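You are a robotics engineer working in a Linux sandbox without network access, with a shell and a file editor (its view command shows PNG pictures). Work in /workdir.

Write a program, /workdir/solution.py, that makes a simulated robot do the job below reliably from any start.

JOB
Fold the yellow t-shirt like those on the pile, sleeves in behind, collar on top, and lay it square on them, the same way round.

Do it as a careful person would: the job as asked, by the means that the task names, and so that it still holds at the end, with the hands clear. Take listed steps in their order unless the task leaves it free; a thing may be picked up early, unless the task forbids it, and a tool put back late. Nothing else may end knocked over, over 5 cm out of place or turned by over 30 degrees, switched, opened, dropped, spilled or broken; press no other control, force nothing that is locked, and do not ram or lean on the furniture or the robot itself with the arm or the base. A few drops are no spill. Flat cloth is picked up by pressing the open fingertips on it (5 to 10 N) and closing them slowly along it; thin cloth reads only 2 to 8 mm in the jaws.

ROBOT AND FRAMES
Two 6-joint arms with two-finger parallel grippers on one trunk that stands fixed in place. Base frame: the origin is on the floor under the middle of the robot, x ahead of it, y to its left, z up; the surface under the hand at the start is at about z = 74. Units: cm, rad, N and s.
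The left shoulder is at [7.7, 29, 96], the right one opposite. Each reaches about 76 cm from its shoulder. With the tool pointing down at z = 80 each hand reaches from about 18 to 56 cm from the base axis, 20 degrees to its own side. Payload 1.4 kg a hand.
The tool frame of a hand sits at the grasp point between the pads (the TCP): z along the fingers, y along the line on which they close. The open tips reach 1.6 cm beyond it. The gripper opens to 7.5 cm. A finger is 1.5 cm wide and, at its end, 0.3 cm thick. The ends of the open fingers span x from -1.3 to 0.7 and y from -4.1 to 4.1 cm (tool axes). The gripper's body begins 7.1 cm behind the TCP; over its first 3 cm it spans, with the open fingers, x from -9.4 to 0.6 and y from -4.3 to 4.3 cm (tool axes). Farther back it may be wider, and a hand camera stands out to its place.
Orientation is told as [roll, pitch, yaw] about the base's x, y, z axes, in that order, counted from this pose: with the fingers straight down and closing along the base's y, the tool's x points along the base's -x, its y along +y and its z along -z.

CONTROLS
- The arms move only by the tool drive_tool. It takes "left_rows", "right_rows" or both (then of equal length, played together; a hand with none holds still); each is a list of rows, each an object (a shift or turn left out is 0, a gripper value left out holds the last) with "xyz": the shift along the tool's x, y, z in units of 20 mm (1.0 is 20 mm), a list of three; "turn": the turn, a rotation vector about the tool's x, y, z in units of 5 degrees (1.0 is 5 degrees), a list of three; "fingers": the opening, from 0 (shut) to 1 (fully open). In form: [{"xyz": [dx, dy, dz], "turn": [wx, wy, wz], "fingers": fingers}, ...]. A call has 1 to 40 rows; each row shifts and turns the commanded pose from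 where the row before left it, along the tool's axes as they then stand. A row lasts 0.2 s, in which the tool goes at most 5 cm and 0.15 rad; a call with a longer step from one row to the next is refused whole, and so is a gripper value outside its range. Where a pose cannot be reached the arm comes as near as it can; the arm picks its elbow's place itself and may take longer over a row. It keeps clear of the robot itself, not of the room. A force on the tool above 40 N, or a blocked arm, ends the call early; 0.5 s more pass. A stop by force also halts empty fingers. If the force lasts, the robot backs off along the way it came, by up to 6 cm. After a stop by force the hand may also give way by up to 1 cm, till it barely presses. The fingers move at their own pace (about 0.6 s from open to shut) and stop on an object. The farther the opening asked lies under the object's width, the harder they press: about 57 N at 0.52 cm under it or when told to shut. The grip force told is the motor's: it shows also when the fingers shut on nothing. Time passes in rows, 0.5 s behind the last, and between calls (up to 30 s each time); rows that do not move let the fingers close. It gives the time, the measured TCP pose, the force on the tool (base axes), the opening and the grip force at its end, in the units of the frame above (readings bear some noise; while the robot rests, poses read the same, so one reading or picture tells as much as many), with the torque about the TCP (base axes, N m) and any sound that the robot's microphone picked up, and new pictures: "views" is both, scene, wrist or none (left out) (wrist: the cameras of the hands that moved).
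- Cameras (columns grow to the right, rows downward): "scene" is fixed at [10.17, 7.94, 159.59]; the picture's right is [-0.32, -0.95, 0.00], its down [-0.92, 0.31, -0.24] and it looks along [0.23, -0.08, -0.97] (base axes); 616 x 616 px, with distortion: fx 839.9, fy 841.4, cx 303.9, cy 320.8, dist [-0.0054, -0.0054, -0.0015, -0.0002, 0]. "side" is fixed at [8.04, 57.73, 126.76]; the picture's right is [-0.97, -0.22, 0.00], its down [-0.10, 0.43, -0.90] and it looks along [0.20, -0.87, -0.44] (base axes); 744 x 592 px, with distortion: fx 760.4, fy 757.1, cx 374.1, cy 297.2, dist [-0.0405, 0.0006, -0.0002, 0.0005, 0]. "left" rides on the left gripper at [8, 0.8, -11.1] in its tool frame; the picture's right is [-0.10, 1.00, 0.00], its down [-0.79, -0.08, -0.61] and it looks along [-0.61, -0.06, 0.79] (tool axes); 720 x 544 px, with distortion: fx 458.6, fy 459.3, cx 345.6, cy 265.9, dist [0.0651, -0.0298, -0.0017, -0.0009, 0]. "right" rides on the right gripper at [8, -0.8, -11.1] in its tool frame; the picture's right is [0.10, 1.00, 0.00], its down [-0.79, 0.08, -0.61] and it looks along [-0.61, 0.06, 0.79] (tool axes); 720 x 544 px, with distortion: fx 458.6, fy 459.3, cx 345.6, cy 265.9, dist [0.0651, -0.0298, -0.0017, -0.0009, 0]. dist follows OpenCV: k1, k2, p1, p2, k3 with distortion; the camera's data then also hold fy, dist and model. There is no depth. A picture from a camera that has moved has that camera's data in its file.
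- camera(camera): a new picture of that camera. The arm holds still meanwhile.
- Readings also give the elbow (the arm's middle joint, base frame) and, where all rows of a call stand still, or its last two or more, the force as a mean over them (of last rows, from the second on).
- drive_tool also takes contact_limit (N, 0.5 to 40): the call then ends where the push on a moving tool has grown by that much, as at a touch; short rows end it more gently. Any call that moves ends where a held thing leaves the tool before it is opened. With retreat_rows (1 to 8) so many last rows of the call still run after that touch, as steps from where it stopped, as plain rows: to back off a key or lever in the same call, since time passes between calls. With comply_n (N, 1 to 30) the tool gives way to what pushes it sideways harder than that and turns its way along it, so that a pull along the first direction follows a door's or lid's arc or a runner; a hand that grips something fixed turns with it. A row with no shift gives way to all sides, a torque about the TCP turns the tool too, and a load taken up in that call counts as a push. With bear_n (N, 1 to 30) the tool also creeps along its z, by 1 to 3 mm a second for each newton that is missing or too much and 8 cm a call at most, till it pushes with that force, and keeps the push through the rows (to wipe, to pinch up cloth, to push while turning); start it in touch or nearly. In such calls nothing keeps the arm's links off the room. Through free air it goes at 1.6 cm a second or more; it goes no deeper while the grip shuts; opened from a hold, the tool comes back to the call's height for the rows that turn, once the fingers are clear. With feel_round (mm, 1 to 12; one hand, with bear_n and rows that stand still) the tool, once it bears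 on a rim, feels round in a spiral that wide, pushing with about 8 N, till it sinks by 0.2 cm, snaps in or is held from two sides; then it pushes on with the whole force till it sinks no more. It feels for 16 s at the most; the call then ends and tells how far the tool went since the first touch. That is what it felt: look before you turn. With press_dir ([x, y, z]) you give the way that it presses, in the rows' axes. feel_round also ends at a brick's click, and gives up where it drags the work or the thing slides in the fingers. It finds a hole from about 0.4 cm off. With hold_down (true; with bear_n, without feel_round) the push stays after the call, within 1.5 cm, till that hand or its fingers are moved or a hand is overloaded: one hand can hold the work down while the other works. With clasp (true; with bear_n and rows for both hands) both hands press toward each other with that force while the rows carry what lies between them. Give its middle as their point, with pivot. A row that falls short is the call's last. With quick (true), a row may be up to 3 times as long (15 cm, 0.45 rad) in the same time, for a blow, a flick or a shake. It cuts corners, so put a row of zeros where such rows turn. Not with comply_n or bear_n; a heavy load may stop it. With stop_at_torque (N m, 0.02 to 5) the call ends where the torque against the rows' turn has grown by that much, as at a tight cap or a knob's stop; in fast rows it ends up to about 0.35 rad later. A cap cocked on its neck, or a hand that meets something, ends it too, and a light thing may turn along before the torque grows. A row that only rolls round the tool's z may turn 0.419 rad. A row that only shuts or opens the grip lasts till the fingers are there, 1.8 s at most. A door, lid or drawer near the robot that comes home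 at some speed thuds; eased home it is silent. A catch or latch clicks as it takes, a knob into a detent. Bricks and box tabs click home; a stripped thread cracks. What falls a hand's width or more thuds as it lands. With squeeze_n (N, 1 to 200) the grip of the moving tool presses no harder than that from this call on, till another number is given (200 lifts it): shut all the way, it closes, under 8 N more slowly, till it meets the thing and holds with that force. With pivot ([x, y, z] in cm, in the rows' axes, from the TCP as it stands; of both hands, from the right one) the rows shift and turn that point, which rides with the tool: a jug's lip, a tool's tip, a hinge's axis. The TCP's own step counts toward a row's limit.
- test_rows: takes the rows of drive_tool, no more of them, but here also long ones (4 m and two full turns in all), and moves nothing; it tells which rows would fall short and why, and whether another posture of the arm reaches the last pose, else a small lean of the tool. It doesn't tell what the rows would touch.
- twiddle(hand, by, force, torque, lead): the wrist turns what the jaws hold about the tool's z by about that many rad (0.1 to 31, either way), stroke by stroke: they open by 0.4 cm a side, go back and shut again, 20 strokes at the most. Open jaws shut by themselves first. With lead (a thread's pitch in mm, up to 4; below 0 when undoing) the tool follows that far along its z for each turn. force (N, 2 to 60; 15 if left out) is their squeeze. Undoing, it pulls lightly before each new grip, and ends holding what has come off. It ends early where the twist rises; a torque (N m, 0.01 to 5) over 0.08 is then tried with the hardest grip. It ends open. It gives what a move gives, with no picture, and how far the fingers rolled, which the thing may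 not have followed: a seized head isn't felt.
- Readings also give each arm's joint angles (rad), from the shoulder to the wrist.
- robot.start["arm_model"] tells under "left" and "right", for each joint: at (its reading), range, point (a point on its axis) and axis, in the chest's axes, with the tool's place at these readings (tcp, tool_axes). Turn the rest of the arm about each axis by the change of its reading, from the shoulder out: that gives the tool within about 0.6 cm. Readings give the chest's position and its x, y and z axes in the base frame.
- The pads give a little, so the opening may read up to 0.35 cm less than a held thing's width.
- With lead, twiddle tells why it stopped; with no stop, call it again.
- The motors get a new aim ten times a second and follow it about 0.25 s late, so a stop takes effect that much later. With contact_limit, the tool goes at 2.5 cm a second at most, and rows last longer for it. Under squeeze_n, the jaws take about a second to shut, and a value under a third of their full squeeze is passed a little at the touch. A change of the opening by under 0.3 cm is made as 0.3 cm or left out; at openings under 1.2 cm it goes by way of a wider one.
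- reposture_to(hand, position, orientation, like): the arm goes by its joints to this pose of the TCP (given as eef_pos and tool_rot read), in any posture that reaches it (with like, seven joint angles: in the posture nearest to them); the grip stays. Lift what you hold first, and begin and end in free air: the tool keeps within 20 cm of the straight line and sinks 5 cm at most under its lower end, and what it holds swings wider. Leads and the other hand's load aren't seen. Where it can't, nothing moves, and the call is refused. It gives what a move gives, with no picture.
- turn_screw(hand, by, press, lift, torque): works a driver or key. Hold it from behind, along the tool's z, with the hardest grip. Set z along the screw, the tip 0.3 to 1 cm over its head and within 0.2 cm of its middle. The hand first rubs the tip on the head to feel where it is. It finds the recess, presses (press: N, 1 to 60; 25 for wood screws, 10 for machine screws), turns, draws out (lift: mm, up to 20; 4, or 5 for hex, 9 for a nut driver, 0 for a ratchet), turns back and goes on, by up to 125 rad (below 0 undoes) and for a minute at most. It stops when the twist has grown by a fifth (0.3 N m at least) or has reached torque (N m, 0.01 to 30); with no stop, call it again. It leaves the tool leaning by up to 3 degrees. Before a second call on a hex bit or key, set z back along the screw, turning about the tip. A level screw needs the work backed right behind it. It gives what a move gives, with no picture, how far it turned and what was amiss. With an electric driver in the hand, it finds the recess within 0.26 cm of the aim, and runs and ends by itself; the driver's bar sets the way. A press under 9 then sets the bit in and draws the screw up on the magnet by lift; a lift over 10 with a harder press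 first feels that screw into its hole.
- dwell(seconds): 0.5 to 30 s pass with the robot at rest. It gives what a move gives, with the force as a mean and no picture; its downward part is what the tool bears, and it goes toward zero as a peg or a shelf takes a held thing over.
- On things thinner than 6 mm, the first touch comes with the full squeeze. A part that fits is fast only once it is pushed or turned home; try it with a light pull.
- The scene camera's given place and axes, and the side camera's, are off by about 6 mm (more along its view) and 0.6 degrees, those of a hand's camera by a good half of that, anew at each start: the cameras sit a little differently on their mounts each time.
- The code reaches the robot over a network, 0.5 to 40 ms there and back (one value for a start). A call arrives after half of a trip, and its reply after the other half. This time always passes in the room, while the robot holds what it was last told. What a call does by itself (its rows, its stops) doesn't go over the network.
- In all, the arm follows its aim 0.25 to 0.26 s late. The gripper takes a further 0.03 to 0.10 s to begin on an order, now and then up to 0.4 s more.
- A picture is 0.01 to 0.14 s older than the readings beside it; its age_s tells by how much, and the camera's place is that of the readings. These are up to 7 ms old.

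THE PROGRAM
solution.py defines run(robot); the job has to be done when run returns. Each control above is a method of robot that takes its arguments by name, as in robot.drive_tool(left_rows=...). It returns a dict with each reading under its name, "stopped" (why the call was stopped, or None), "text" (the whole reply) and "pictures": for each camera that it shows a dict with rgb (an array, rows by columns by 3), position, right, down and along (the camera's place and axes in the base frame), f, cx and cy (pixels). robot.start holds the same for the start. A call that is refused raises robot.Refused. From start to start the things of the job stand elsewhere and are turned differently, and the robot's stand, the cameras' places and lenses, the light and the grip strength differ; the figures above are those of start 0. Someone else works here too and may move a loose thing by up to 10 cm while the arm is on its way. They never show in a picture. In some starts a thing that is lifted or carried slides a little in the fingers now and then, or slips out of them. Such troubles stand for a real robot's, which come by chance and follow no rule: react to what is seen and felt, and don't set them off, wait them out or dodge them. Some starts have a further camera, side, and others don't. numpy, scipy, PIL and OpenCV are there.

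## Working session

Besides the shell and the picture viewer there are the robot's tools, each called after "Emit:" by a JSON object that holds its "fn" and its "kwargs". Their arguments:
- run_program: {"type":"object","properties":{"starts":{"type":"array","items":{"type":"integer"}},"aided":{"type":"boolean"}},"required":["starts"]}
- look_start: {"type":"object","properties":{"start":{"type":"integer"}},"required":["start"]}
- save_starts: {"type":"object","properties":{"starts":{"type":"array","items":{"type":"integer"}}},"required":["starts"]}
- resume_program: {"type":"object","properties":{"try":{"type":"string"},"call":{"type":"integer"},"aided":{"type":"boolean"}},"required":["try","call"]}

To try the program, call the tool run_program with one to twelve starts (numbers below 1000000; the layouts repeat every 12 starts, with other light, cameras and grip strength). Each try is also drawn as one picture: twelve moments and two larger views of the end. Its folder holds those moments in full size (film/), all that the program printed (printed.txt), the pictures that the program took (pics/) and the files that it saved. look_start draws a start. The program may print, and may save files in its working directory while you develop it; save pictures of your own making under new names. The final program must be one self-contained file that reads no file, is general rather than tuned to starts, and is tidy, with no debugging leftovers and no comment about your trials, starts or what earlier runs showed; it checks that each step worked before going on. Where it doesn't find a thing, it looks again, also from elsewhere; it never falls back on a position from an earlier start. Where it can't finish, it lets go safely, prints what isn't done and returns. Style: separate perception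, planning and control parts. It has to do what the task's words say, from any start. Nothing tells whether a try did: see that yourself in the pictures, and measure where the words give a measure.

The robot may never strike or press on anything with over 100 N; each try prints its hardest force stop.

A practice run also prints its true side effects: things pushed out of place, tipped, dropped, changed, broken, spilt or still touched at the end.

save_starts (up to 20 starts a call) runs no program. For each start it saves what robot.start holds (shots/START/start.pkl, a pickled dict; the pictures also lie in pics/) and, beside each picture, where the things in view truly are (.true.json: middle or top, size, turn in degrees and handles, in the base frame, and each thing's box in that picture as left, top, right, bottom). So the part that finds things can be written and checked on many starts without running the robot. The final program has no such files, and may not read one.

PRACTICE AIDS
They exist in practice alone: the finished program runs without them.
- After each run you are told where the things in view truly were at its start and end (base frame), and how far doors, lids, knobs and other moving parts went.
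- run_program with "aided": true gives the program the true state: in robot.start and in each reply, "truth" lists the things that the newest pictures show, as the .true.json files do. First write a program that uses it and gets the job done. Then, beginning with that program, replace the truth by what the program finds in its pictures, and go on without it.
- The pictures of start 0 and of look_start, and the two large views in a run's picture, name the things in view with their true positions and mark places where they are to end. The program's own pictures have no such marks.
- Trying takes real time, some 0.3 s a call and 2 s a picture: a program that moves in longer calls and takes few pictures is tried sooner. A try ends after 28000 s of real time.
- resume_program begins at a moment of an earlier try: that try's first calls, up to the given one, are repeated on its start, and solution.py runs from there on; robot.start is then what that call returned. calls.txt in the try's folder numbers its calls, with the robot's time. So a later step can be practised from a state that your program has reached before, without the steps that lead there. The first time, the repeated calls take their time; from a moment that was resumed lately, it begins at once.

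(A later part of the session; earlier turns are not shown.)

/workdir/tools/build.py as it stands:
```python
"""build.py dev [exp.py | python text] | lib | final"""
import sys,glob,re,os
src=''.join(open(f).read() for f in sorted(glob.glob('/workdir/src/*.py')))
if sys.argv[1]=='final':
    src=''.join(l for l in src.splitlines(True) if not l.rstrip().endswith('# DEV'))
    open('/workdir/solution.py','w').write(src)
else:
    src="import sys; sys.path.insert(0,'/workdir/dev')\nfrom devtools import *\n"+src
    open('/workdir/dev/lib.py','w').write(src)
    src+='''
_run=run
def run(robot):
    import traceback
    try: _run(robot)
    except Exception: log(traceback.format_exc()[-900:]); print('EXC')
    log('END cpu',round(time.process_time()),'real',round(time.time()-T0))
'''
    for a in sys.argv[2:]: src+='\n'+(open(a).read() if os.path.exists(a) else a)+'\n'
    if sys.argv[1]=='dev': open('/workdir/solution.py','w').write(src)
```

```bash
cd /workdir; cat src/c1_scene.py src/c2_shirt.py  | grep -v "# DEV$"
```

```text
# ======================================================================================
# Perception: the table and what lies on it
# ======================================================================================

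class Room:
    """Where the table is bare, and how high the arms have to keep over each place."""

    GRID = Grid((-10, -90), (110, 90), 1.0)
    THINGS, WALL = 9.0, 70.0

    def __init__(self):
        self.seen = np.zeros((2,) + self.GRID.shape, bool)      # as bare table, as shirt
        self.pile = None
        self.margin = self.leeway = self.heights = None

    def add(self, view):
        classes = view.from_above(self.GRID, 0.0)[0]
        steep = unit(view.position - above(self.GRID.points(), 0.0))[..., 2] > 0.4
        self.seen |= [ndimage.binary_opening(classes == kind) & steep for kind in (TABLE, YELLOW)]

    def update(self):
        points = self.GRID.points()
        free = largest_part(self.seen.any(0))
        table = self.GRID.hull(points[free & self.seen[0]])
        free = ndimage.binary_closing(free, iterations=2) & table
        home = length(np.abs(points) - [6, 30]) < 32
        things = self.GRID.grow(table, -2.0) & ~free
        self.leeway = self.GRID.depth(self.GRID.hull(points[table | home]))
        heights = np.where(self.leeway > 0, self.THINGS * things, self.WALL)
        if self.pile is not None:
            heights[self.GRID.fill(self.pile.corners(2.5))] = self.pile.height + 2.2
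            free &= ~self.GRID.fill(self.pile.corners(1.0))
        self.heights = TABLE_Z + ndimage.maximum_filter(heights, 5)
        self.margin = self.GRID.depth(free)

    def height(self, points):
        return self.GRID.read(self.heights, points)

    def clearance(self, points):
        """How far inside the bare table points lie."""
        return self.GRID.read(self.margin, points)

    def off_walls(self, points):
        """How far points keep from where a wall may stand: anywhere beyond the table."""
        return self.GRID.read(self.leeway, points)

    def off_pile(self, points):
        """The distance of points from the pile; negative within it."""
        if self.pile is None:
            return np.full(points.shape[:-1], np.inf)
        beside = np.abs(self.pile.to_local(points)) - self.pile.size / 2
        return box_distance(np.concatenate([beside, points[..., 2:] - TABLE_Z - self.pile.height - 1.0], -1))


class TopView:
    """A shirt as seen from straight above, pieced together from views."""

    def __init__(self, grid, height, colour=YELLOW):
        self.grid, self.height, self.colour = grid, height, colour
        self.classes = np.zeros(grid.shape, np.uint8)
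        self.pattern = np.zeros(grid.shape, np.float32)

    def add(self, view):
        """Fills in what is not yet known."""
        classes, shade = view.from_above(self.grid, self.height)
        hidden = self.grid.grow(self.grid.grow(classes <= UNKNOWN, -0.45), 0.9)
        cloth = (classes == self.colour).astype(np.float32)
        cells = 0.8 / self.grid.step
        level = cv2.GaussianBlur(shade * cloth, (0, 0), cells) / (cv2.GaussianBlur(cloth, (0, 0), cells) + 1e-4)
        new = ~self.known & ~hidden
        self.classes[new] = classes[new]
        self.pattern[new] = (np.tanh(8 * (shade - level)) * cloth)[new]
        return self

    @property
    def known(self):
        return self.classes != NOTHING

    def shirt_mask(self):
        """The shirt with its print."""
        cloth, blue = largest_part(ndimage.binary_opening(self.classes == self.colour, iterations=2)), self.classes == BLUE
        if cloth.any():
            printed = ndimage.binary_propagation(self.grid.grow(cloth, 0.3) & blue, mask=blue)
            cloth |= printed & self.grid.hull(self.grid.outline(cloth))
        return ndimage.binary_fill_holes(self.grid.grow(self.grid.grow(cloth, 0.3), -0.3) | cloth)

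    def blind_spots(self):
        """Places where the shirt runs on out of sight, the widest gap first."""
        cloth = self.shirt_mask()
        labels, count = ndimage.label(self.grid.grow(cloth, 0.8) & ~cloth & ~self.known)
        parts = sorted((np.argwhere(labels == label + 1) for label in range(count)), key=len, reverse=True)
        return [self.grid.place(part[length(part - part.mean(0)).argmin()])
                for part in parts if len(part) * self.grid.step ** 2 > 1.0]

    def finish(self):
        """Measures the shirt, once all views are in."""
        self.cloth = self.shirt_mask()
        if self.grid.area(self.cloth) < 60:
            raise Trouble("the shirt is not in sight")
        self.area, self.depth = self.grid.area(self.cloth), self.grid.depth(self.cloth)
        self.outline = self.grid.outline(self.cloth)
        self.edge = resample(self.outline, 130)
        self.points = self.grid.place(np.argwhere(self.cloth))
        self.centre = self.points.mean(0)
        printed = np.argwhere((self.depth > 0.4) & (self.classes == BLUE))
        self.print_at = self.grid.place(printed.mean(0)) if len(printed) * self.grid.step ** 2 > 3 else None
        return self

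    def marks(self):
        """Layers by which views are matched: the cloth's edge and the pattern on it."""
        cloth, known = (self.classes == self.colour).astype(np.float32), self.known.astype(np.float32)
        cells = 0.8 / self.grid.step
        edge = cloth - cv2.GaussianBlur(cloth, (0, 0), cells) / (cv2.GaussianBlur(known, (0, 0), cells) + 1e-4)
        return np.dstack([edge * known, 0.3 * self.pattern])

    def offset(self, view, centre, radius, reach):
        """The shift that lays the view on this one about centre, and how well they then agree (0 to 1)."""
        step = self.grid.step
        rim, half = int(reach / step), int(radius / step)
        first = np.round(self.grid.cells(centre)).astype(int) - half
        other = TopView(Grid(self.grid.place(first), self.grid.place(first + 2 * half), step), self.height, self.colour).add(view)
        pad = half + rim
        window = tuple(slice(low + pad - rim, low + pad + 2 * half + rim) for low in first)
        layers = np.pad(np.dstack([self.marks(), self.known]), ((pad, pad), (pad, pad), (0, 0)))[window]
        marks, known, other_marks = layers[..., :2], layers[..., 2], other.marks()

        def slide(wide, narrow):
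            return cv2.matchTemplate(np.ascontiguousarray(wide, np.float32), narrow.astype(np.float32), cv2.TM_CCORR)

        energy = slide((marks ** 2).sum(-1), other.known) + slide(known, (other_marks ** 2).sum(-1))
        agreement = 2 * slide(marks, other_marks) / (energy + 0.3 / step ** 2)
        shifts = (np.moveaxis(np.indices(agreement.shape), 0, -1) - rim) * step
        best = np.unravel_index((agreement - 0.1 * (length(shifts) / reach) ** 2).argmax(), agreement.shape)
        return shifts[best], float(agreement[best])


# ======================================================================================
# Perception: how the shirt lies
# ======================================================================================

def resample(polygon, count):
    closed = np.vstack([polygon, polygon[:1]])
    along = np.r_[0, np.cumsum(length(np.diff(closed, axis=0)))]
    steps = np.linspace(0, along[-1], count, endpoint=False)
    return np.stack([np.interp(steps, along, coordinate) for coordinate in closed.T], -1)


class Shirt:
    """The flat t-shirt, from its middle: so far toward the collar, so far to the side."""

    HEM, ARMPIT, CUFF, SHOULDER, COLLAR = np.array([(-19, 14.1), (2, 14.1), (7.5, 22.4), (14.4, 12.9), (18.7, 5.1)])
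    HALF = np.array([HEM, ARMPIT, (0.6, 17.5), CUFF, SHOULDER, (17.6, 6.0), COLLAR, (17.7, 2.0)])
    OUTLINE = np.vstack([HALF, HALF[::-1] * [1, -1]])
    CHEST = np.array([8.0, 0.0])       # where the print is
    NECK = np.array([17.7, 0.0])
    GRID = Grid.around((0, 0), 65, 0.25)
    DEPTH = GRID.depth(GRID.fill(OUTLINE))
    EDGE = resample(OUTLINE, 110)

    @staticmethod
    def near_sleeve(points):
        return (points[:, 0] > -5) & (np.abs(points[:, 1]) > 10)


@dataclass
class Layout(Frame):
    """The shirt's pose on the table, and its folds in their order.

    A fold is a line in the shirt's frame: the heading of its normal, and its distance from the shirt's middle."""
    folds: np.ndarray
    misfit: float = 0.0
    face: int = 1            # of the part before the folds: 1 up, -1 down

    @staticmethod
    def beyond(fold, points):
        return points @ direction(fold[0]) - fold[1]

    def place(self, points):
        """Where points of the shirt lie on the table."""
        for fold in self.folds:
            points = points - 2 * np.maximum(self.beyond(fold, points), 0)[..., None] * direction(fold[0])
        return self.to_table(points)

    def depth(self, points):
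        """How far inside the folded shirt's outline points on the table lie."""
        def inside(local, folds):
            if not len(folds):
                return Shirt.GRID.sample(Shirt.DEPTH, local)
            beyond = self.beyond(folds[-1], local)
            mirrored = local - 2 * beyond[..., None] * direction(folds[-1][0])
            return np.minimum(np.maximum(inside(local, folds[:-1]), inside(mirrored, folds[:-1])), -beyond)
        return inside(self.to_local(points), self.folds)

    def exposed(self, point):
        """Whether that point of the shirt is clear of the parts that a fold brings over or under it."""
        depths = [Shirt.GRID.sample(Shirt.DEPTH, point - 2 * self.beyond(fold, point) * direction(fold[0]))
                  for fold in self.folds if abs(self.beyond(fold, point)) > 4]
        return all(depth < -1 for depth in depths)

    def fitted(self, top, sleeves=True):
        """The nearest layout that matches the outline in a top view; the sleeves may be left out of account."""
        def layout(values):
            return Layout(values[:2], values[2], values[3:].reshape(-1, 2))

        def misses(values):
            trial = layout(values)
            return np.r_[trial.depth(seen), np.minimum(top.grid.sample(top.depth, trial.place(own)), 0)]

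        seen, own = top.edge, Shirt.EDGE
        if not sleeves:
            seen, own = seen[~Shirt.near_sleeve(self.to_local(seen))], own[~Shirt.near_sleeve(own)]
        first = np.r_[self.origin, self.turn, np.ravel(self.folds)]
        scale = np.r_[1, 1, 0.05, np.tile([0.05, 1], len(self.folds))]
        result = optimize.least_squares(misses, first, x_scale=scale, loss="soft_l1", f_scale=0.7, max_nfev=25)
        found = layout(result.x)
        found.misfit = math.sqrt(2 * result.cost / len(seen))
        shows = top.print_at is not None       # a print near a fold is often hidden in it
        turned_over = sum(self.beyond(fold, Shirt.CHEST) > (0 if shows else 3) for fold in found.folds)
        found.face = (1 if shows else -1) * (-1) ** turned_over
        return found


@dataclass
class Yoke(Frame):
    """The pose of the shirt's upper part, where collar and shoulders lie open and form a piece of the outline."""
    misfit: float = 0.0
    face: int = 1            # 1 up, -1 down

    BAND = Grid((13.0, -11.25), (21.0, 12.0), 0.75).points().reshape(-1, 2)
    BAND = BAND[np.abs(Shirt.GRID.sample(Shirt.DEPTH, BAND)) < 1.2]
    DEPTH = Shirt.GRID.sample(Shirt.DEPTH, BAND)
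    WEIGHT = np.where(np.abs(BAND[:, 1]) < 8, 1.0, 0.5)

    def place(self, points):
        return self.to_table(points)

    def exposed(self, point):
        return True

    @classmethod
    def misses(cls, top, frame):
        seen = np.clip(top.grid.sample(top.depth, frame.to_table(cls.BAND)), -2.5, 2.5)
        return (seen - cls.DEPTH) * cls.WEIGHT

    @classmethod
    def near(cls, top, neck, turn):
        """The best fit near that place and heading of the neck."""
        def frame(values):
            return Frame(values[:2] - Shirt.NECK[0] * direction(values[2]), values[2])

        fit = optimize.least_squares(lambda values: cls.misses(top, frame(values)), np.r_[neck, turn],
                                     x_scale=(1, 1, 0.1), loss="soft_l1", f_scale=0.3, max_nfev=20)
        yoke = cls(frame(fit.x).origin, fit.x[2], math.sqrt(2 * fit.cost / len(cls.BAND)), -1)
        if top.print_at is not None:
            yoke.face = 1
            yoke.misfit += 0.12 * max(0.0, length(yoke.to_table(Shirt.CHEST) - top.print_at) - 2.0)
        return yoke

    @classmethod
    def best(cls, top):
        necks = resample(top.outline, 220)
        turns = heading(np.roll(necks, -11, 0) - np.roll(necks, 11, 0)) - np.pi / 2
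        origins = necks - Shirt.NECK[0] * direction(turns)
        rough = np.abs(cls.misses(top, Frame(origins[:, None], turns[:, None]))).mean(-1)
        if top.print_at is not None:
            rough += 0.15 * np.maximum(length(origins + Shirt.CHEST[0] * direction(turns) - top.print_at) - 2, 0)
        return min((cls.near(top, necks[pick], turns[pick]) for pick in rough.argsort()[:8]), key=lambda yoke: yoke.misfit)


class Recogniser:
    """Explains the shirt's outline as that of a shirt that lies flat or is folded over once."""

    PATCH = Grid((-33, -33), (33, 33), 1.0)
    TURNS = np.radians(np.arange(0, 360, 10))

    def __init__(self):
        self.folds = [np.zeros((0, 2))] + [np.array([[angle, offset]]) for offset in (1.5, 5, 8.5, 12, 15.5)
                                           for angle in np.radians(np.arange(0, 360, 15))]
        points, self.centres, shapes = self.PATCH.points().reshape(-1, 2), [], []
        for folds in self.folds:
            layout = Layout(np.zeros(2), 0.0, folds)
            self.centres.append(points[layout.depth(points) > 0].mean(0))
            shapes.append(layout.depth(points + self.centres[-1]) > 0)
        self.shapes = np.array(shapes, np.float32)

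    def recognise(self, top, laid_face_up=False):
        """The shirt's layout and its yoke; None for what cannot be made out. A small bundle has to fit the better."""
        layout, yoke = self.layout(top) if top.area > 670 else None, Yoke.best(top)
        if layout and layout.misfit > np.interp(top.area, (670, 820), (0.75, 1.2)):
            layout = None
        if laid_face_up and yoke.axis[0] > 0.3:
            yoke.face = 1
        agreed = layout and length(layout.place(Shirt.NECK) - yoke.place(Shirt.NECK)) < 2.5
        limit = (0.4 if top.area > 520 else 0.23) if yoke.face > 0 else 0.33 if agreed else 0.2
        return layout, yoke if yoke.misfit < limit else None

    def layout(self, top):
        points = self.PATCH.points().reshape(-1, 2)
        frames = [np.array([direction(turn), left_of(direction(turn))]) for turn in self.TURNS]
        seen = np.array([top.grid.read(top.cloth, top.centre + points @ frame) for frame in frames], np.float32)
        common = seen @ self.shapes.T
        overlap = common / (seen.sum(1)[:, None] + self.shapes.sum(1) - common)
        picks = [np.unravel_index(index, overlap.shape) for index in (-overlap).argsort(None)[:14]]
        picks.append((overlap[:, 0].argmax(), 0))
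        layouts = [Layout(top.centre - self.centres[j] @ frames[i], self.TURNS[i], self.folds[j]).fitted(top)
                   for i, j in picks]
        return min(layouts, key=lambda layout: layout.misfit + 0.1 * len(layout.folds) + self.stray_print(layout, top))

    @staticmethod
    def stray_print(layout, top):
        """A penalty where the print shows far from the chest."""
        if top.print_at is None:
            return 0.0
        return 0.1 * max(0.0, length(layout.place(Shirt.CHEST) - top.print_at) - 5)
```

```bash
cd /workdir; cat src/d_motion.py src/f_control.py  | grep -v "# DEV$"; grep -n "DEV$" src/*.py | grep -v -E "log\(|dump\(|mark\("
```

```text
# ======================================================================================
# Planning: arm motions
# ======================================================================================

@dataclass
class Goal:
    """Where the fingertips are to go. The tool's axes are given, or left to the planner."""
    tip: np.ndarray
    axes: np.ndarray = None
    yaw: float = None        # yaw and lean are wished for, where axes is not given
    lean: np.ndarray = None
    fingers: float = None


@dataclass
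class Pinch:
    """A hold on the cloth's edge: one finger stands on the cloth at place, the other sweeps the edge toward it."""
    place: np.ndarray
    outward: np.ndarray
    opening: float = 3.8
    height: float = 0.3
    strictness: float = 10.0     # the cost of closing askew to outward
    twist: float = 0.0           # how far the wrist will have to turn while it holds
    floor: float = 0.0           # the height of what the cloth lies on
    scoop: float = 0.0           # the outer finger is lowered by this tilt, to reach the table beside a stack

    @property
    def middle(self):
        return self.place + self.outward * self.opening / 2

    def onto(self, top):
        """Where the inner finger would miss the cloth, the pinch is made square across the nearest edge."""
        if top.grid.sample(top.depth, self.place) > 0.8:
            return self
        edge = top.outline[length(top.outline - self.place).argmin()]
        outward = unit(edge - top.points[length(top.points - edge) < 3.5].mean(0))
        return replace(self, place=edge - 2.4 * outward, outward=outward)


class MotionPlanner:
    """Chooses the tool's orientation along given fingertip paths, clear of joint stops, robot and room."""

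    PLINTH = np.array([16.6, 44.0, 88.0])     # front, side and top of the beam that bears the arms
    NODE_SPACING = 6.0
    ROW_TURN = 0.135
    POSTURES = np.radians(np.array([(yaw, out, across) for yaw in range(-105, 106, 15)
                                    for out in range(-36, 101, 8) for across in (-28, -14, 0, 14, 28)], float))

    PINCHES = np.radians(np.array([(side + skew, lean) for side in (-90, 90) for skew in range(-60, 61, 10)
                                   for lean in range(-60, 61, 6)], float))
    CAMERA = np.array([8.0, 0.0, -12.7])      # from the fingertips, in tool axes
    SIGHT = np.array([-0.37, 0.0, 0.93])      # through the middle of the picture's free half

    def __init__(self, arms, room):
        self.arms, self.room = arms, room
        steps = (self.POSTURES[:, None] - self.POSTURES[None]).astype(np.float32)
        self.change = (steps ** 2).sum(-1)
        self.caution = 0.0       # cm added to the margins, where the robot refuses a path

    def strain(self, hand, joints, spare, reserve):
        """How far (about cm) an arm comes too near its joints' stops and its full reach."""
        gaps = 20 * (self.arms[hand].joint_room(joints) - 0.07), spare - reserve
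        return sum(np.maximum(self.caution - gap, 0) for gap in gaps)

    def violation(self, hand, tip, axes, reserve=1.6):
        """How far (about cm) poses go beyond what is safe; 0 where they are fine.

        The robot judges its own limits by the joints as read; the room meets the arm where it truly is."""
        arm, radius = self.arms[hand], ArmModel.RADII[ArmModel.HAND]
        joints, spare = arm.solve(tip - arm.offset, axes)
        spare = np.minimum(spare, arm.spare_at(joints[..., 2] - arm.errors[2]))
        balls = arm.balls(joints - arm.errors)[..., ArmModel.HAND, :]
        body = arm.balls(joints)[..., ArmModel.BODY, :] + arm.offset
        beyond = np.abs(balls) - self.PLINTH
        beyond[..., 0] = balls[..., 0] - self.PLINTH[0]
        plinth = box_distance(beyond) - radius
        column, other_column = (np.hypot(self.arms[each].distance(balls), np.maximum(balls[..., 2] - 108, 0)) - radius
                                for each in (hand, OTHER[hand]))
        pole = length(balls[..., :2]) - radius
        ground = body[..., 2] - ArmModel.RADII[ArmModel.BODY] - self.room.height(body)
        walls = np.minimum((self.room.off_walls(body) - ArmModel.RADII[ArmModel.BODY]).min(-1), self.room.off_walls(tip) - 2.0)
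        gaps = plinth.min(-1) - 2.0, column.min(-1) - 10.0, other_column.min(-1) - 8.0, pole.min(-1) - 8.0
        return (self.strain(hand, joints - arm.errors, spare, reserve) + np.maximum(2.0 - ground.min(-1), 0)
                + sum(np.maximum(self.caution - gap, 0) for gap in gaps)
                + 2 * np.maximum(1.0 - walls, 0) + 3 * np.maximum(1.0 - self.room.off_pile(tip), 0))

    def crowding(self, balls, other_balls):
        """Like violation, for the gap between the arms, for every pair of poses; a wide gap is liked best."""
        radii, gap = ArmModel.RADII + 1.3 * (ArmModel.BALLS[:, 0] < 6), np.inf
        for mine, others in zip(balls, other_balls):
            gaps = cdist(mine.reshape(-1, 3), others.reshape(-1, 3)).reshape(mine.shape[:-1] + (-1, len(radii)))
            gap = np.minimum(gap, (gaps - radii - radii[:, None, None]).min((-1, -3)) - self.caution)
        return np.maximum(3.5 - gap, 0) + 0.004 * np.clip(9.5 - gap, 0, 6) ** 2

    def balls(self, hand, tip, axes):
        """The arm's balls: first where they truly are, then where the robot takes them to be."""
        arm = self.arms[hand]
        joints = arm.solve(tip - arm.offset, axes)[0]
        return np.array([arm.balls(joints) + arm.offset, arm.balls(joints - arm.errors)])

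    def posture_of(self, hand, tip, axes):
        bearing = self.arms[hand].bearing(tip)
        yaw, lean = yaw_and_lean(axes)
        return np.array([wrap(yaw - bearing), lean @ direction(bearing), lean @ left_of(direction(bearing))])

    def axes_of(self, hand, tip, postures):
        bearing = self.arms[hand].bearing(tip)
        out = direction(bearing)
        return tool_axes(bearing + postures[..., 0], postures[..., 1:2] * out + postures[..., 2:3] * left_of(out))

    def viewpoint(self, hand, target, distance, posture, other_pose):
        """A safe pose, near that posture, from which the hand's camera sees target beside the fingers."""
        axes = self.axes_of(hand, target, self.POSTURES)
        stretch = np.array([0.8, 1.0, 1.25, 1.55])[:, None]
        tips = target - axes @ self.CAMERA - distance * stretch[..., None] * (axes @ self.SIGHT)
        axes = np.broadcast_to(axes, tips.shape + (3,))
        cost = ((self.POSTURES - posture) ** 2 @ [0.4, 1, 1] + 2 * (stretch - 1) ** 2
                + 5 * np.maximum(TABLE_Z + TRAVEL - tips[..., 2], 0)
                + 5 * self.violation(hand, tips, axes)
                + 5 * self.crowding(self.balls(hand, tips, axes), self.balls(OTHER[hand], *other_pose))[..., 0])
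        best = np.unravel_index(cost.argmin(), cost.shape)
        return Goal(tips[best], axes[best], fingers=1.0)

    def pinch_postures(self, hand, pinch):
        """Axes with both fingertips level, and how awkward each is."""
        turn, lean = self.PINCHES.T
        yaw = turn + heading(pinch.outward)
        roll = wrap(yaw - self.arms[hand].bearing(pinch.middle))
        cost = (0.04 * roll ** 2 + 0.04 * (roll + pinch.twist) ** 2 + 4 * np.maximum(np.abs(roll + pinch.twist) - 1.8, 0) ** 2
                + lean ** 2 + pinch.strictness * np.cos(turn) ** 2)
        tilt = rotation(np.c_[direction(yaw), 0 * yaw] * pinch.scoop * np.sign(turn)[:, None])
        return tilt @ tool_axes(yaw, lean[:, None] * direction(yaw)), cost

    def pinch_options(self, hand, pinch):
        """The best axes for a pinch, their cost and their balls."""
        tip = above(pinch.middle, pinch.height)
        axes, cost = self.pinch_postures(hand, pinch)
        balls = self.balls(hand, tip, axes)
        fingers = self.room.off_pile(balls[0, :, ArmModel.FINGERS]) - ArmModel.RADII[ArmModel.FINGERS]
        cost += 5 * (self.violation(hand, tip, axes, reserve=2.8) + np.maximum(1.0 - fingers.min(-1), 0))
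        order = cost.argsort()[:80]
        return axes[order], cost[order], balls[:, order]

    def pinch_axes(self, pinches):
        """Tool axes for pinches (hand: Pinch) that are made together, and the cost of that choice."""
        options = {hand: self.pinch_options(hand, pinch) for hand, pinch in pinches.items()}
        if len(options) == 1:
            (hand, (axes, cost, _)), = options.items()
            return {hand: axes[0]}, cost[0]
        (left, left_cost, left_balls), (right, right_cost, right_balls) = (options[hand] for hand in HANDS)
        cost = left_cost[:, None] + right_cost + 5 * self.crowding(left_balls, right_balls)
        i, j = np.unravel_index(cost.argmin(), cost.shape)
        return {"left": left[i], "right": right[j]}, cost[i, j]

    def orient(self, hand, nodes, other_balls):
        """Axes for each node, by dynamic programming over a grid of postures."""
        options, back, total = [], [], np.zeros(1)
        for i, node in enumerate(nodes):
            if node.axes is None:
                postures = self.POSTURES
                axes = self.axes_of(hand, node.tip, postures)
                cost = postures ** 2 @ [0.05, 0.25, 0.5]
                if node.yaw is not None:
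                    cost += 0.8 * wrap(postures[:, 0] + self.arms[hand].bearing(node.tip) - node.yaw) ** 2
                if node.lean is not None:
                    cost += 2.0 * ((axes[:, :2, 2] - unit(node.lean) * math.sin(length(node.lean))) ** 2).sum(-1)
                alone = self.violation(hand, node.tip, axes)
                cost += 5 * alone
                if other_balls is not None:
                    near = alone < alone.min() + 1.0
                    cost[near] += 5 * self.crowding(self.balls(hand, node.tip, axes[near]), other_balls[:, i])[:, 0]
                    cost[~near] += 50
            else:
                postures, axes, cost = self.posture_of(hand, node.tip, node.axes)[None], node.axes[None], 0.0
            if options:
                before = options[-1][0]
                change = self.change if len(before) == len(postures) > 1 else \
                    ((postures[:, None] - before[None]) ** 2).sum(-1)
                through = 4 * change + total.astype(np.float32)
                back.append(through.argmin(1))
                total = through.min(1) + cost
            options.append((postures, axes))
        picks = [int(total.argmin())]
        for step in reversed(back):
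            picks.append(step[picks[-1]])
        return np.array([axes[pick] for (_, axes), pick in zip(options, reversed(picks))])

    def worst(self, paths):
        """The worst violation along both arms' paths (hand: tips, axes), which run in step."""
        crowding = np.diagonal(self.crowding(*(self.balls(hand, *paths[hand]) for hand in HANDS)))
        violation = crowding + sum(self.violation(hand, *paths[hand]) for hand in HANDS)
        easing = violation <= np.minimum.accumulate(violation) + 0.05      # the way out of a tight spot
        return violation[~easing].max(initial=violation[-1])

    def plan(self, poses, goals, speed):
        """Tracks from poses (hand: tip, axes) through goals (hand: list of Goal), both hands in step.

        A track holds a tip, axes and fingers for each row. Returns the tracks and the worst violation."""
        nodes, ends = {hand: [Goal(*poses[hand])] for hand in goals}, []
        for leg in zip(*goals.values()):
            count = max(length(goal.tip - nodes[hand][-1].tip) for hand, goal in zip(goals, leg))
            count = max(1, math.ceil(count / (self.NODE_SPACING - self.caution)))
            for hand, goal in zip(goals, leg):
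                last = nodes[hand][-1]
                steady = last.axes is not None and goal.axes is not None and np.abs(last.axes - goal.axes).max() < 0.1
                nodes[hand] += [Goal(last.tip + (goal.tip - last.tip) * i / count, goal.axes if steady else None,
                                     goal.yaw, goal.lean) for i in range(1, count)] + [goal]
            ends.append(len(nodes[hand]) - 1)

        def still(count):
            return {hand: [np.repeat(part[None], count, 0) for part in poses[hand]] for hand in HANDS if hand not in goals}

        paths = still(ends[-1] + 1)
        for hand in list(goals) * len(goals):
            if hand not in paths or self.worst(paths) > 0.05:
                other = self.balls(OTHER[hand], *paths[OTHER[hand]]) if OTHER[hand] in paths else None
                paths[hand] = np.array([node.tip for node in nodes[hand]], float), self.orient(hand, nodes[hand], other)
        tracks = self.timed({hand: paths[hand] for hand in goals}, goals, ends, speed)
        rows = {hand: [np.array(part) for part in zip(poses[hand], *(row[:2] for row in track))]
                for hand, track in tracks.items()}
        return tracks, self.worst({**still(len(tracks[hand]) + 1), **rows})

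    def timed(self, paths, goals, ends, speed):
        """Cuts paths into rows of at most speed cm, with a row's end at each goal."""
        turns = {hand: rotation_vector(np.swapaxes(axes[:-1], 1, 2) @ axes[1:]) for hand, (_, axes) in paths.items()}
        spans = np.max([np.maximum(length(np.diff(tips, axis=0)) / speed, length(turns[hand]) / self.ROW_TURN)
                        for hand, (tips, _) in paths.items()], 0)
        clock = np.r_[0, np.cumsum(spans + 1e-6)]
        tracks = {hand: [] for hand in paths}
        for leg, (first, last) in enumerate(zip([0] + ends, ends)):
            moments = np.linspace(clock[first], clock[last], math.ceil(clock[last] - clock[first]) + 1)[1:]
            for place in np.interp(moments, clock, np.arange(len(clock))):
                node = min(int(place), last - 1)
                part = place - node
                for hand, (tips, axes) in paths.items():
                    tracks[hand].append((tips[node] * (1 - part) + tips[node + 1] * part,
                                         axes[node] @ rotation(turns[hand][node] * part), goals[hand][leg].fingers))
        return tracks


# ======================================================================================
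# Control: the arms
# ======================================================================================

class Arms:
    """Drives the two arms by fingertip poses and keeps track of what they were last told."""

    MAX_ROWS = 40

    def __init__(self, robot, planner, calibration):
        self.robot, self.planner, self.calibration = robot, planner, calibration
        self.reading = dict(robot.start)
        self.home = {hand: robot.start[hand + "_joint angles"] for hand in HANDS}
        self.sent = {hand: self.read_pose(hand) for hand in HANDS}      # in the robot's own figures
        self.told = {}                                                  # the same, corrected
        self.recalibrate()

    def recalibrate(self, hands=HANDS):
        self.told.update({hand: self.calibration.true_pose(hand, *self.sent[hand]) for hand in hands})

    def read_pose(self, hand):
        """Fingertip position and tool axes as read."""
        axes = Rotation.from_euler("xyz", self.reading[hand + "_tool_rot"]).as_matrix() @ FINGERS_DOWN
        return np.array(self.reading[hand + "_eef_pos"]) + fingertip(axes), axes

    def pose(self, hand):
        return self.calibration.true_pose(hand, *self.read_pose(hand))

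    def tip(self, hand):
        return self.pose(hand)[0]

    def time(self):
        return self.reading["time_s"]

    def opening(self, hand):
        return self.reading[hand + "_gripper_width"]

    def force(self, hand):
        return np.array(self.reading[hand + "_wrist_force"])

    def rows(self, hand, track):
        """Rows that follow a track, and the pose that they end in as the robot counts."""
        tip, axes = self.sent[hand]
        rows = []
        for *pose, fingers in track:
            next_tip, next_axes = self.calibration.read_pose(hand, *pose)
            next_tip = self.planner.arms[hand].drawn_in(next_tip, next_axes)
            shift = axes.T @ ((next_tip - fingertip(next_axes)) - (tip - fingertip(axes)))
            rows.append({"xyz": (shift / 2).round(4).tolist(),
                         "turn": (rotation_vector(axes.T @ next_axes) / math.radians(5)).round(4).tolist()})
            if fingers is not None:
                rows[-1]["fingers"] = float(fingers)
            tip, axes = next_tip, next_axes
        return rows, (tip, axes)

    def play(self, tracks, **options):
        """Plays tracks (hand: a tip, axes and fingers for each row)."""
        count = len(next(iter(tracks.values())))
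        for first in range(0, count, self.MAX_ROWS):
            rows = {hand: self.rows(hand, track[first:first + self.MAX_ROWS]) for hand, track in tracks.items()}
            reply = self.robot.drive_tool(**{hand + "_rows": rows[hand][0] for hand in rows}, **options)
            self.reading.update(reply)
            stopped = reply["stopped"] or self.shortfall(reply)
            for hand, (_, end) in rows.items():
                self.sent[hand] = self.read_pose(hand) if stopped else self.without_drift(hand, *end)
                if "bear_n" in options:
                    self.sent[hand][0][2] = self.read_pose(hand)[0][2]
            self.recalibrate(rows)
            if stopped:
                raise Trouble("a move ended early: " + stopped)

    @staticmethod
    def shortfall(reply):
        """What the robot says of poses that it missed by more than a little."""
        for text in (text for key, text in reply.items() if "out of reach" in key):
            misses = re.findall(r"short by ([\d.]+) cm and ([\d.]+) rad", text)
            if not misses or any(float(shift) > 1.2 or float(turn) > 0.1 for shift, turn in misses):
                return text
        return None

    def without_drift(self, hand, sent_tip, sent_axes):
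        """In free air the tool rests near its command; what lies beyond that is an error in our books."""
        if length(self.force(hand)) > 6.0:
            return sent_tip, sent_axes
        tip, axes = self.read_pose(hand)
        shift, turn = tip - sent_tip, rotation_vector(axes @ sent_axes.T)
        return (sent_tip + unit(shift) * max(0.0, length(shift) - 0.7),
                rotation(unit(turn) * max(0.0, length(turn) - 0.035)) @ sent_axes)

    def in_reach(self, tracks):
        count = len(next(iter(tracks.values())))
        picks = np.unique(np.linspace(count - 1, 0, self.MAX_ROWS).round().astype(int))
        rows = {hand + "_rows": self.rows(hand, [track[i] for i in picks])[0] for hand, track in tracks.items()}
        verdict = self.robot.test_rows(**rows)["text"]
        return "fall short" not in verdict

    def move(self, goals, speed=4.0):
        """Moves through goals (hand: Goal or list of them) at so many cm a row; widens the margins where need be."""
        goals = {hand: list(way) if isinstance(way, (list, tuple)) else [way] for hand, way in goals.items()}
        for caution in (0.0, 1.2, 2.5):
            self.planner.caution = caution
            tracks, violation = self.planner.plan(self.told, goals, speed)
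            self.planner.caution = 0.0
            if violation < 1.6 + caution and self.in_reach(tracks):
                return self.play(tracks)
        raise NoWay("no safe way for the arms")

    def move_freely(self, goals):
        """Moves empty hands: together, or where they would cross, one after the other."""
        with suppress(NoWay):
            return self.move(goals)
        for first in goals if len(goals) > 1 else ():
            tracks, violation = self.planner.plan(self.told, {first: goals[first]}, 4.0)
            then = {**self.told, first: tracks[first][-1][:2]}
            if max(violation, self.planner.plan(then, {OTHER[first]: goals[OTHER[first]]}, 4.0)[1]) < 1.6:
                self.move({first: goals[first]})
                return self.move({OTHER[first]: goals[OTHER[first]]})
        raise NoWay("no safe way for the arms")

    def shift(self, shifts, speed=2.0, fingers=None):
        """Moves hands straight by shifts (hand: vector) without turning them."""
        count = max(1, math.ceil(max(length(np.asarray(shift, float)) for shift in shifts.values()) / speed))
        self.play({hand: [(self.told[hand][0] + np.asarray(shift) * i / count, self.told[hand][1], fingers and fingers[hand])
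                          for i in range(1, count + 1)] for hand, shift in shifts.items()})

    def settle(self, hands):
        self.shift({hand: np.zeros(3) for hand in hands})

    def go_home(self, hand):
        """Lets the robot find its own way back to the start's posture, from one that the planner cannot leave."""
        with suppress(Trouble):
            self.shift({hand: UP * max(0.0, TABLE_Z + TRAVEL + 5 - self.tip(hand)[2])})
        self.reading.update(self.robot.reposture_to(hand=hand, position=[31.0, 30.0 * SIDE[hand], TABLE_Z + 24],
                                                    orientation=[0.0, 0.0, 0.0], like=list(self.home[hand])))
        self.sent[hand] = self.read_pose(hand)
        self.recalibrate([hand])

    def view(self, camera):
        reply = self.robot.camera(camera=camera)
        return self.calibration.apply(View(camera, reply["pictures"][camera],
                                           self.read_pose(camera) if camera in HANDS else None))
src/c1_scene.py:64:        self.colours = np.zeros(grid.shape + (3,), np.uint8)  # DEV
src/c1_scene.py:76:        self.colours[new] = cv2.remap(view.rgb, view.project(above(self.grid.points(), self.height)).astype(np.float32), None, cv2.INTER_LINEAR)[new]  # DEV
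src/e_tasks.py:322:        self.parts = self.cover_cost(lanes, lay.cover)[best], sequel[best]  # DEV
src/f_control.py:71:            trace(self, reply, rows)  # DEV
src/f_control.py:147:        self.reading["truth"] = reply.get("truth", [])  # DEV
src/h_job.py:17:        self.start = start_of(robot)  # DEV
src/h_job.py:37:        step = restore(self) or step  # DEV
src/h_job.py:39:            if checkpoint(self, step): return  # DEV
src/h_job.py:281:        if CFG.get('again'): return self.take_off_pile(top)  # DEV
```

```bash
cd /workdir; awk 'length>120{print FNR": "$0}' solution.py; cat dev/fake.py | head -70
```

```text
205:             axes[..., i], axes[..., j] = cos * axes[..., i] + sin * axes[..., j], cos * axes[..., j] - sin * axes[..., i]
313:         self.given = np.array(picture["position"], float), np.array([picture[key] for key in ("right", "down", "along")])
545:         cloth, blue = largest_part(ndimage.binary_opening(self.classes == self.colour, iterations=2)), self.classes == BLUE
585:         other = TopView(Grid(self.grid.place(first), self.grid.place(first + 2 * half), step), self.height, self.colour).add(view)
731:         return min((cls.near(top, necks[pick], turns[pick]) for pick in rough.argsort()[:8]), key=lambda yoke: yoke.misfit)
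829:         left, right = (edge(self, [(end - back, 0) for back in range(3, 8)], (0, side), self.width / 2) for side in (1, -1))
965:         walls = np.minimum((self.room.off_walls(body) - ArmModel.RADII[ArmModel.BODY]).min(-1), self.room.off_walls(tip) - 2.0)
1013:         cost = (0.04 * roll ** 2 + 0.04 * (roll + pinch.twist) ** 2 + 4 * np.maximum(np.abs(roll + pinch.twist) - 1.8, 0) ** 2
1095:             return {hand: [np.repeat(part[None], count, 0) for part in poses[hand]] for hand in HANDS if hand not in goals}
1245:         path = np.array([(depth + self.drag, depth + 5), (depth + self.drag + 4, depth + 3), (3, 4), (0, 0)]) + (0, self.slack)
1253:                      [spot.pair() for spot in (SLEEVE, HEM_FLAP, STRIP_SHOULDER, PACKET_SIDE)], 0.0, drag=3.5, stretch=5.0)
1274:             grasp.pinches = {hand: replace(pinch, twist=wrap(end_turn - turn) + hanging * flip_twist(heading(pinch.outward) - turn))
1316:         edges = np.array([edge_at(top, packet.to_table(spot.point), spot.outward[1] * left_of(packet.axis)) for spot in spots])
1335:         return grasp if grasp.cost < AWKWARD and abs(grasp.frame.turn) < 2.1 and 0.72 < grasp.gap / hang.width < 1.25 else None
1348:     sequels: list        # what may follow, each as pairs of pinches (so far ahead, so far left, closing along that heading)
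1384:         self.pinch_costs = np.array([least(above(places, 0.5), *planner.pinch_postures("left", Pinch(places[0], outward, 0)))
1397:             table, row = self.pinch_costs, np.round((closing - arm.bearing(places)) / self.CLOSINGS[1]) % len(self.CLOSINGS)
1440:         cost += np.minimum(self.path_cost(lanes, lay, hands, gap), self.path_cost(lanes, lay.shortened(0.85), hands, gap) + 6)
1489:         return [(ahead + 0.3 * (self.ALONG - ahead), aside - 1, 3.3, 0.1), (self.ALONG, (cloth + end) / 2 - 1.2, 5.5, 0.5),
1678:         self.play({hand: [(self.told[hand][0] + np.asarray(shift) * i / count, self.told[hand][1], fingers and fingers[hand])
1844:         self.arms.move_freely({hand: [self.eyes.rise(hand), Goal(above(pinch.middle, pinch.floor + TRAVEL), fingers=pinch.opening / JAW),
1853:             corrected[hand] = replace(pinch, place=pinch.place - shift * steepness ** 3 * np.clip(4 * agreement - 0.8, 0, 1))
1864:         creep = np.interp(self.planner.arms[hand].distance(tip), (28, 40), (0.17, 0.32))      # in a row; less near the shoulder
1867:         shut = [(tip + np.r_[sweep, -sinking] * part, axes, pinch.opening / JAW * (1 - part)) for part in np.linspace(0.2, 1, 5)]
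1873:         From then on the hands move with the frame, which is the grasp's own if none is given, and tension farther apart."""
1992:                 return self.arms.move({hand: self.retreat(hand, away_from, sweep * (hand in sweeping)) for hand in hands}, 1.5)
2085:         """The hang that leads soonest to a flat shirt, with its grasp; earlier are the lays before it, the last first."""
2123:         corner = layout and "corner" not in earlier[:2] and len(earlier) < self.PATIENCE and self.best_corner(top, layout)
2129:             if grasp.cost < AWKWARD and grasp.gap > 14 and self.sites.lane(BY_APEX, HANDS, grasp.gap + 3)[1] < 1.6 * CRAMPED:
2187:         return self.hang(top, SHOULDER_HANG, grasp) if grasp else self.spread(top, body if top.area > 800 and body.face < 0 else None)
2230:         faults = *np.abs(packet.size - pile.size - ROUNDING) / 2.3, (1 - packet.filled) / 0.16, lopsided(top, packet) / 2.3
2265:         grasp = self.grasps.either_hand(Pinch(place, left_of(pile.axis), 4.5, pile.height + 3.0, 0.0, floor=pile.height))
"""A stand-in robot that only follows rows, to catch errors before a run."""
import sys,os,pickle,json,glob,numpy as np,time
from scipy.spatial.transform import Rotation as R
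FD=np.diag([-1.,1,-1])
class Fake:
    class Refused(Exception): pass
    def __init__(s,n):
        s.start=pickle.load(open(f'/workdir/shots/{n}/start.pkl','rb')); s.r={k:v for k,v in s.start.items() if k not in('pictures','arm_model')}
        d=json.load(open(f'/workdir/shots/{n}/pics/000_scene.true.json')); s.start['truth']=s.r['truth']=d if isinstance(d,list) else d['things']; s.r['stopped']=None
        s.p0={h:s.pose(h) for h in('left','right')}
        from cam import Cam; import cv2
        s.world=None
        for k in ('side','left','right','scene'):
            im=Cam(s.start['pictures'][k]).ortho(74,0,100,-70,70,0.1); hsv=cv2.cvtColor(im,cv2.COLOR_RGB2HSV); ok=(hsv[...,1]>45)&(hsv[...,2]>30)
            if s.world is None: s.world=im*0+np.uint8([75,100,85]); s.world[850:]=50; s.world[:150]=150
            s.world[ok]=im[ok]
    def pose(s,h): return np.array(s.r[h+'_eef_pos']),R.from_euler('xyz',s.r[h+'_tool_rot']).as_matrix()@FD
    def drive_tool(s,**k):
        s.r['stopped']=None
        for h in('left','right'):
            p,a=s.pose(h)
            for row in k.get(h+'_rows',[]):
                assert np.linalg.norm(row['xyz'])*2<=5*(3 if k.get('quick') else 1) and np.linalg.norm(row['turn'])*0.0873<=0.15*(3 if k.get('quick') else 1),row
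                p=p+a@np.array(row['xyz'])*2; a=a@R.from_rotvec(np.radians(5)*np.array(row['turn'])).as_matrix()
                if 'fingers' in row: s.r[h+'_gripper_width']=max(0.3,7.5*row['fingers'])
                if 'contact_limit' in k and ((p+1.6*a[:,2])[2]<74.1 or len(k)>2 and np.linalg.norm(p-s.pose('left' if h=='right' else 'right')[0])>25): s.r['stopped']='as much as was asked'; break
            if 'bear_n' in k and h+'_rows' in k: p[2]=74.2-1.6*a[2,2]
            s.r[h+'_eef_pos']=p.tolist(); s.r[h+'_tool_rot']=R.from_matrix(a@FD).as_euler('xyz').tolist()
        s.r['time_s']=round(s.r['time_s']+0.5+0.2*max(len(k.get(h+'_rows',[])) for h in('left','right')),1)
        return dict(s.r)
    def test_rows(s,**k): return {'text':'every row is in reach'}
    def camera(s,camera):
        from cam import Cam; import cv2
        pic=dict(s.start['pictures'][camera])
        if camera in s.p0:
            (p0,a0),(p,a)=s.p0[camera],s.pose(camera); T=a@a0.T
            pic['position']=p+T@(pic['position']-p0)
            for k in('right','down','along'): pic[k]=T@pic[k]
        c=Cam(pic); h,w=c.rgb.shape[:2]; uv=np.stack(np.meshgrid(np.arange(w),np.arange(h)),-1).astype(float); P=c.onplane(uv,74)
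        pic['rgb']=cv2.remap(s.world,((70-P[...,1])/.1).astype(np.float32),((100-P[...,0])/.1).astype(np.float32),cv2.INTER_LINEAR)
        return {'pictures':{camera:pic},'truth':s.r['truth']}
if __name__=='__main__':
    sys.path[:0]=['/workdir','/workdir/dev']; n=int(sys.argv[1]); d=f'/tmp/fake_start{n}'; os.system(f'rm -rf {d}; mkdir {d}'); os.chdir(d)
    import solution; t=time.time(); solution.run(Fake(n)); print('done',time.time()-t)
```

```bash
cd /workdir; python3 tools/build.py dev >/dev/null; (timeout 200 python3 dev/replay.py 105 48 12 15 2>&1 | tail -22)
```

```text
t=61.2 (0s) l:[51.3 5.4 74.2] e[-0. 0. 0.] 0.0d F[-1. -1. 1.] w0.3  
t=62.3 (0s) r:[52. -6. 77.2] e[ 0. -0. 0.] 0.0d F[0. 0. 0.] w4.96579793717449  
t=66.6 (0s) r:[51.8 -3.6 74.2] e[ 0. -0. 0.] 0.0d F[0. 0. 0.] w0.3  
  weak right 0.3
t=67.3 (0s) r:[51.8 -3.6 74.2] e[ 0. -0. 0.] 0.0d F[0. 0. 0.] w2.5  
t=68.2 (0s) r:[51.8 -3.6 76.7] e[ 0. -0. -0.] 0.0d F[0. 0. 0.] w2.5  
t=69.3 (0s) r:[52. -5.8 77.2] e[ 0. -0. -0.] 0.0d F[0. 0. 0.] w5.865797937174491  
t=74.4 (0s) r:[51.7 -2.9 74.2] e[ 0. -0. 0.] 0.0d F[0. 0. 0.] w0.3  
  weak right 0.3
t=75.1 (0s) r:[51.7 -2.9 74.2] e[ 0. -0. 0.] 0.0d F[0. 0. 0.] w2.5  
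t=76.0 (0s) r:[51.7 -2.9 76.7] e[ 0. -0. -0.] 0.0d F[0. 0. 0.] w2.5  
t=77.3 (0s) r:[52. -5.5 77.2] e[-0. -0. 0.] 0.0d F[0. 0. 0.] w6.76579793717449  
t=83.0 (0s) r:[51.7 -2.2 74.2] e[-0. -0. 0.] 0.0d F[0. 0. 0.] w0.3  
  HELD [0.3, 0.3] 12.0
t=90.1 (2s) l:[ 28.3 -26.4 97.8] e[0. 0. 0.] 0.0d F[-1. -1. 1.] w0.3 r:[ 23.9 -37.5 97.8] e[-0. 0. -0.] 0.0d F[0. 0. 0.] w0.3  
t=93.4 (0s) l:[ 43.4 -32.5 82.5] e[-0. 0. 0.] 0.0d F[-1. -1. 1.] w0.3 r:[ 39. -43.6 82.5] e[ 0. 0. -0.] 0.0d F[0. 0. 0.] w0.3  
t=94.1 (0s) l:[ 43.4 -32.5 82.5] e[-0. 0. 0.] 0.0d F[-1. -1. 1.] w2.5 r:[ 39. -43.6 82.5] e[ 0. 0. -0.] 0.0d F[0. 0. 0.] w2.5  
t=96.2 (0s) l:[ 44.5 -29.7 88.9] e[-0. 0. 0.] 0.0d F[-1. -1. 1.] w2.5 r:[ 37.8 -46.4 88.9] e[-0. 0. -0.] 0.0d F[0. 0. 0.] w2.5  
t=101.7 (1s) l:[ 28. 44. 100.] e[-0. 0. -0.] 0.0d F[-1. -1. 1.] w7.5 r:[ 28. -44. 100.] e[-0. 0. 0.] 0.0d F[0. 0. 0.] w7.5  
--- top 15
  FINAL (37.2,-35.4,342) size [18.7 18.6] h8.5 fill 0.95 stray 0.3 [-0.1  0. ] 1.0 edges 0.5 [-0.2  0.5]
  UNCOVERED -0.0
```

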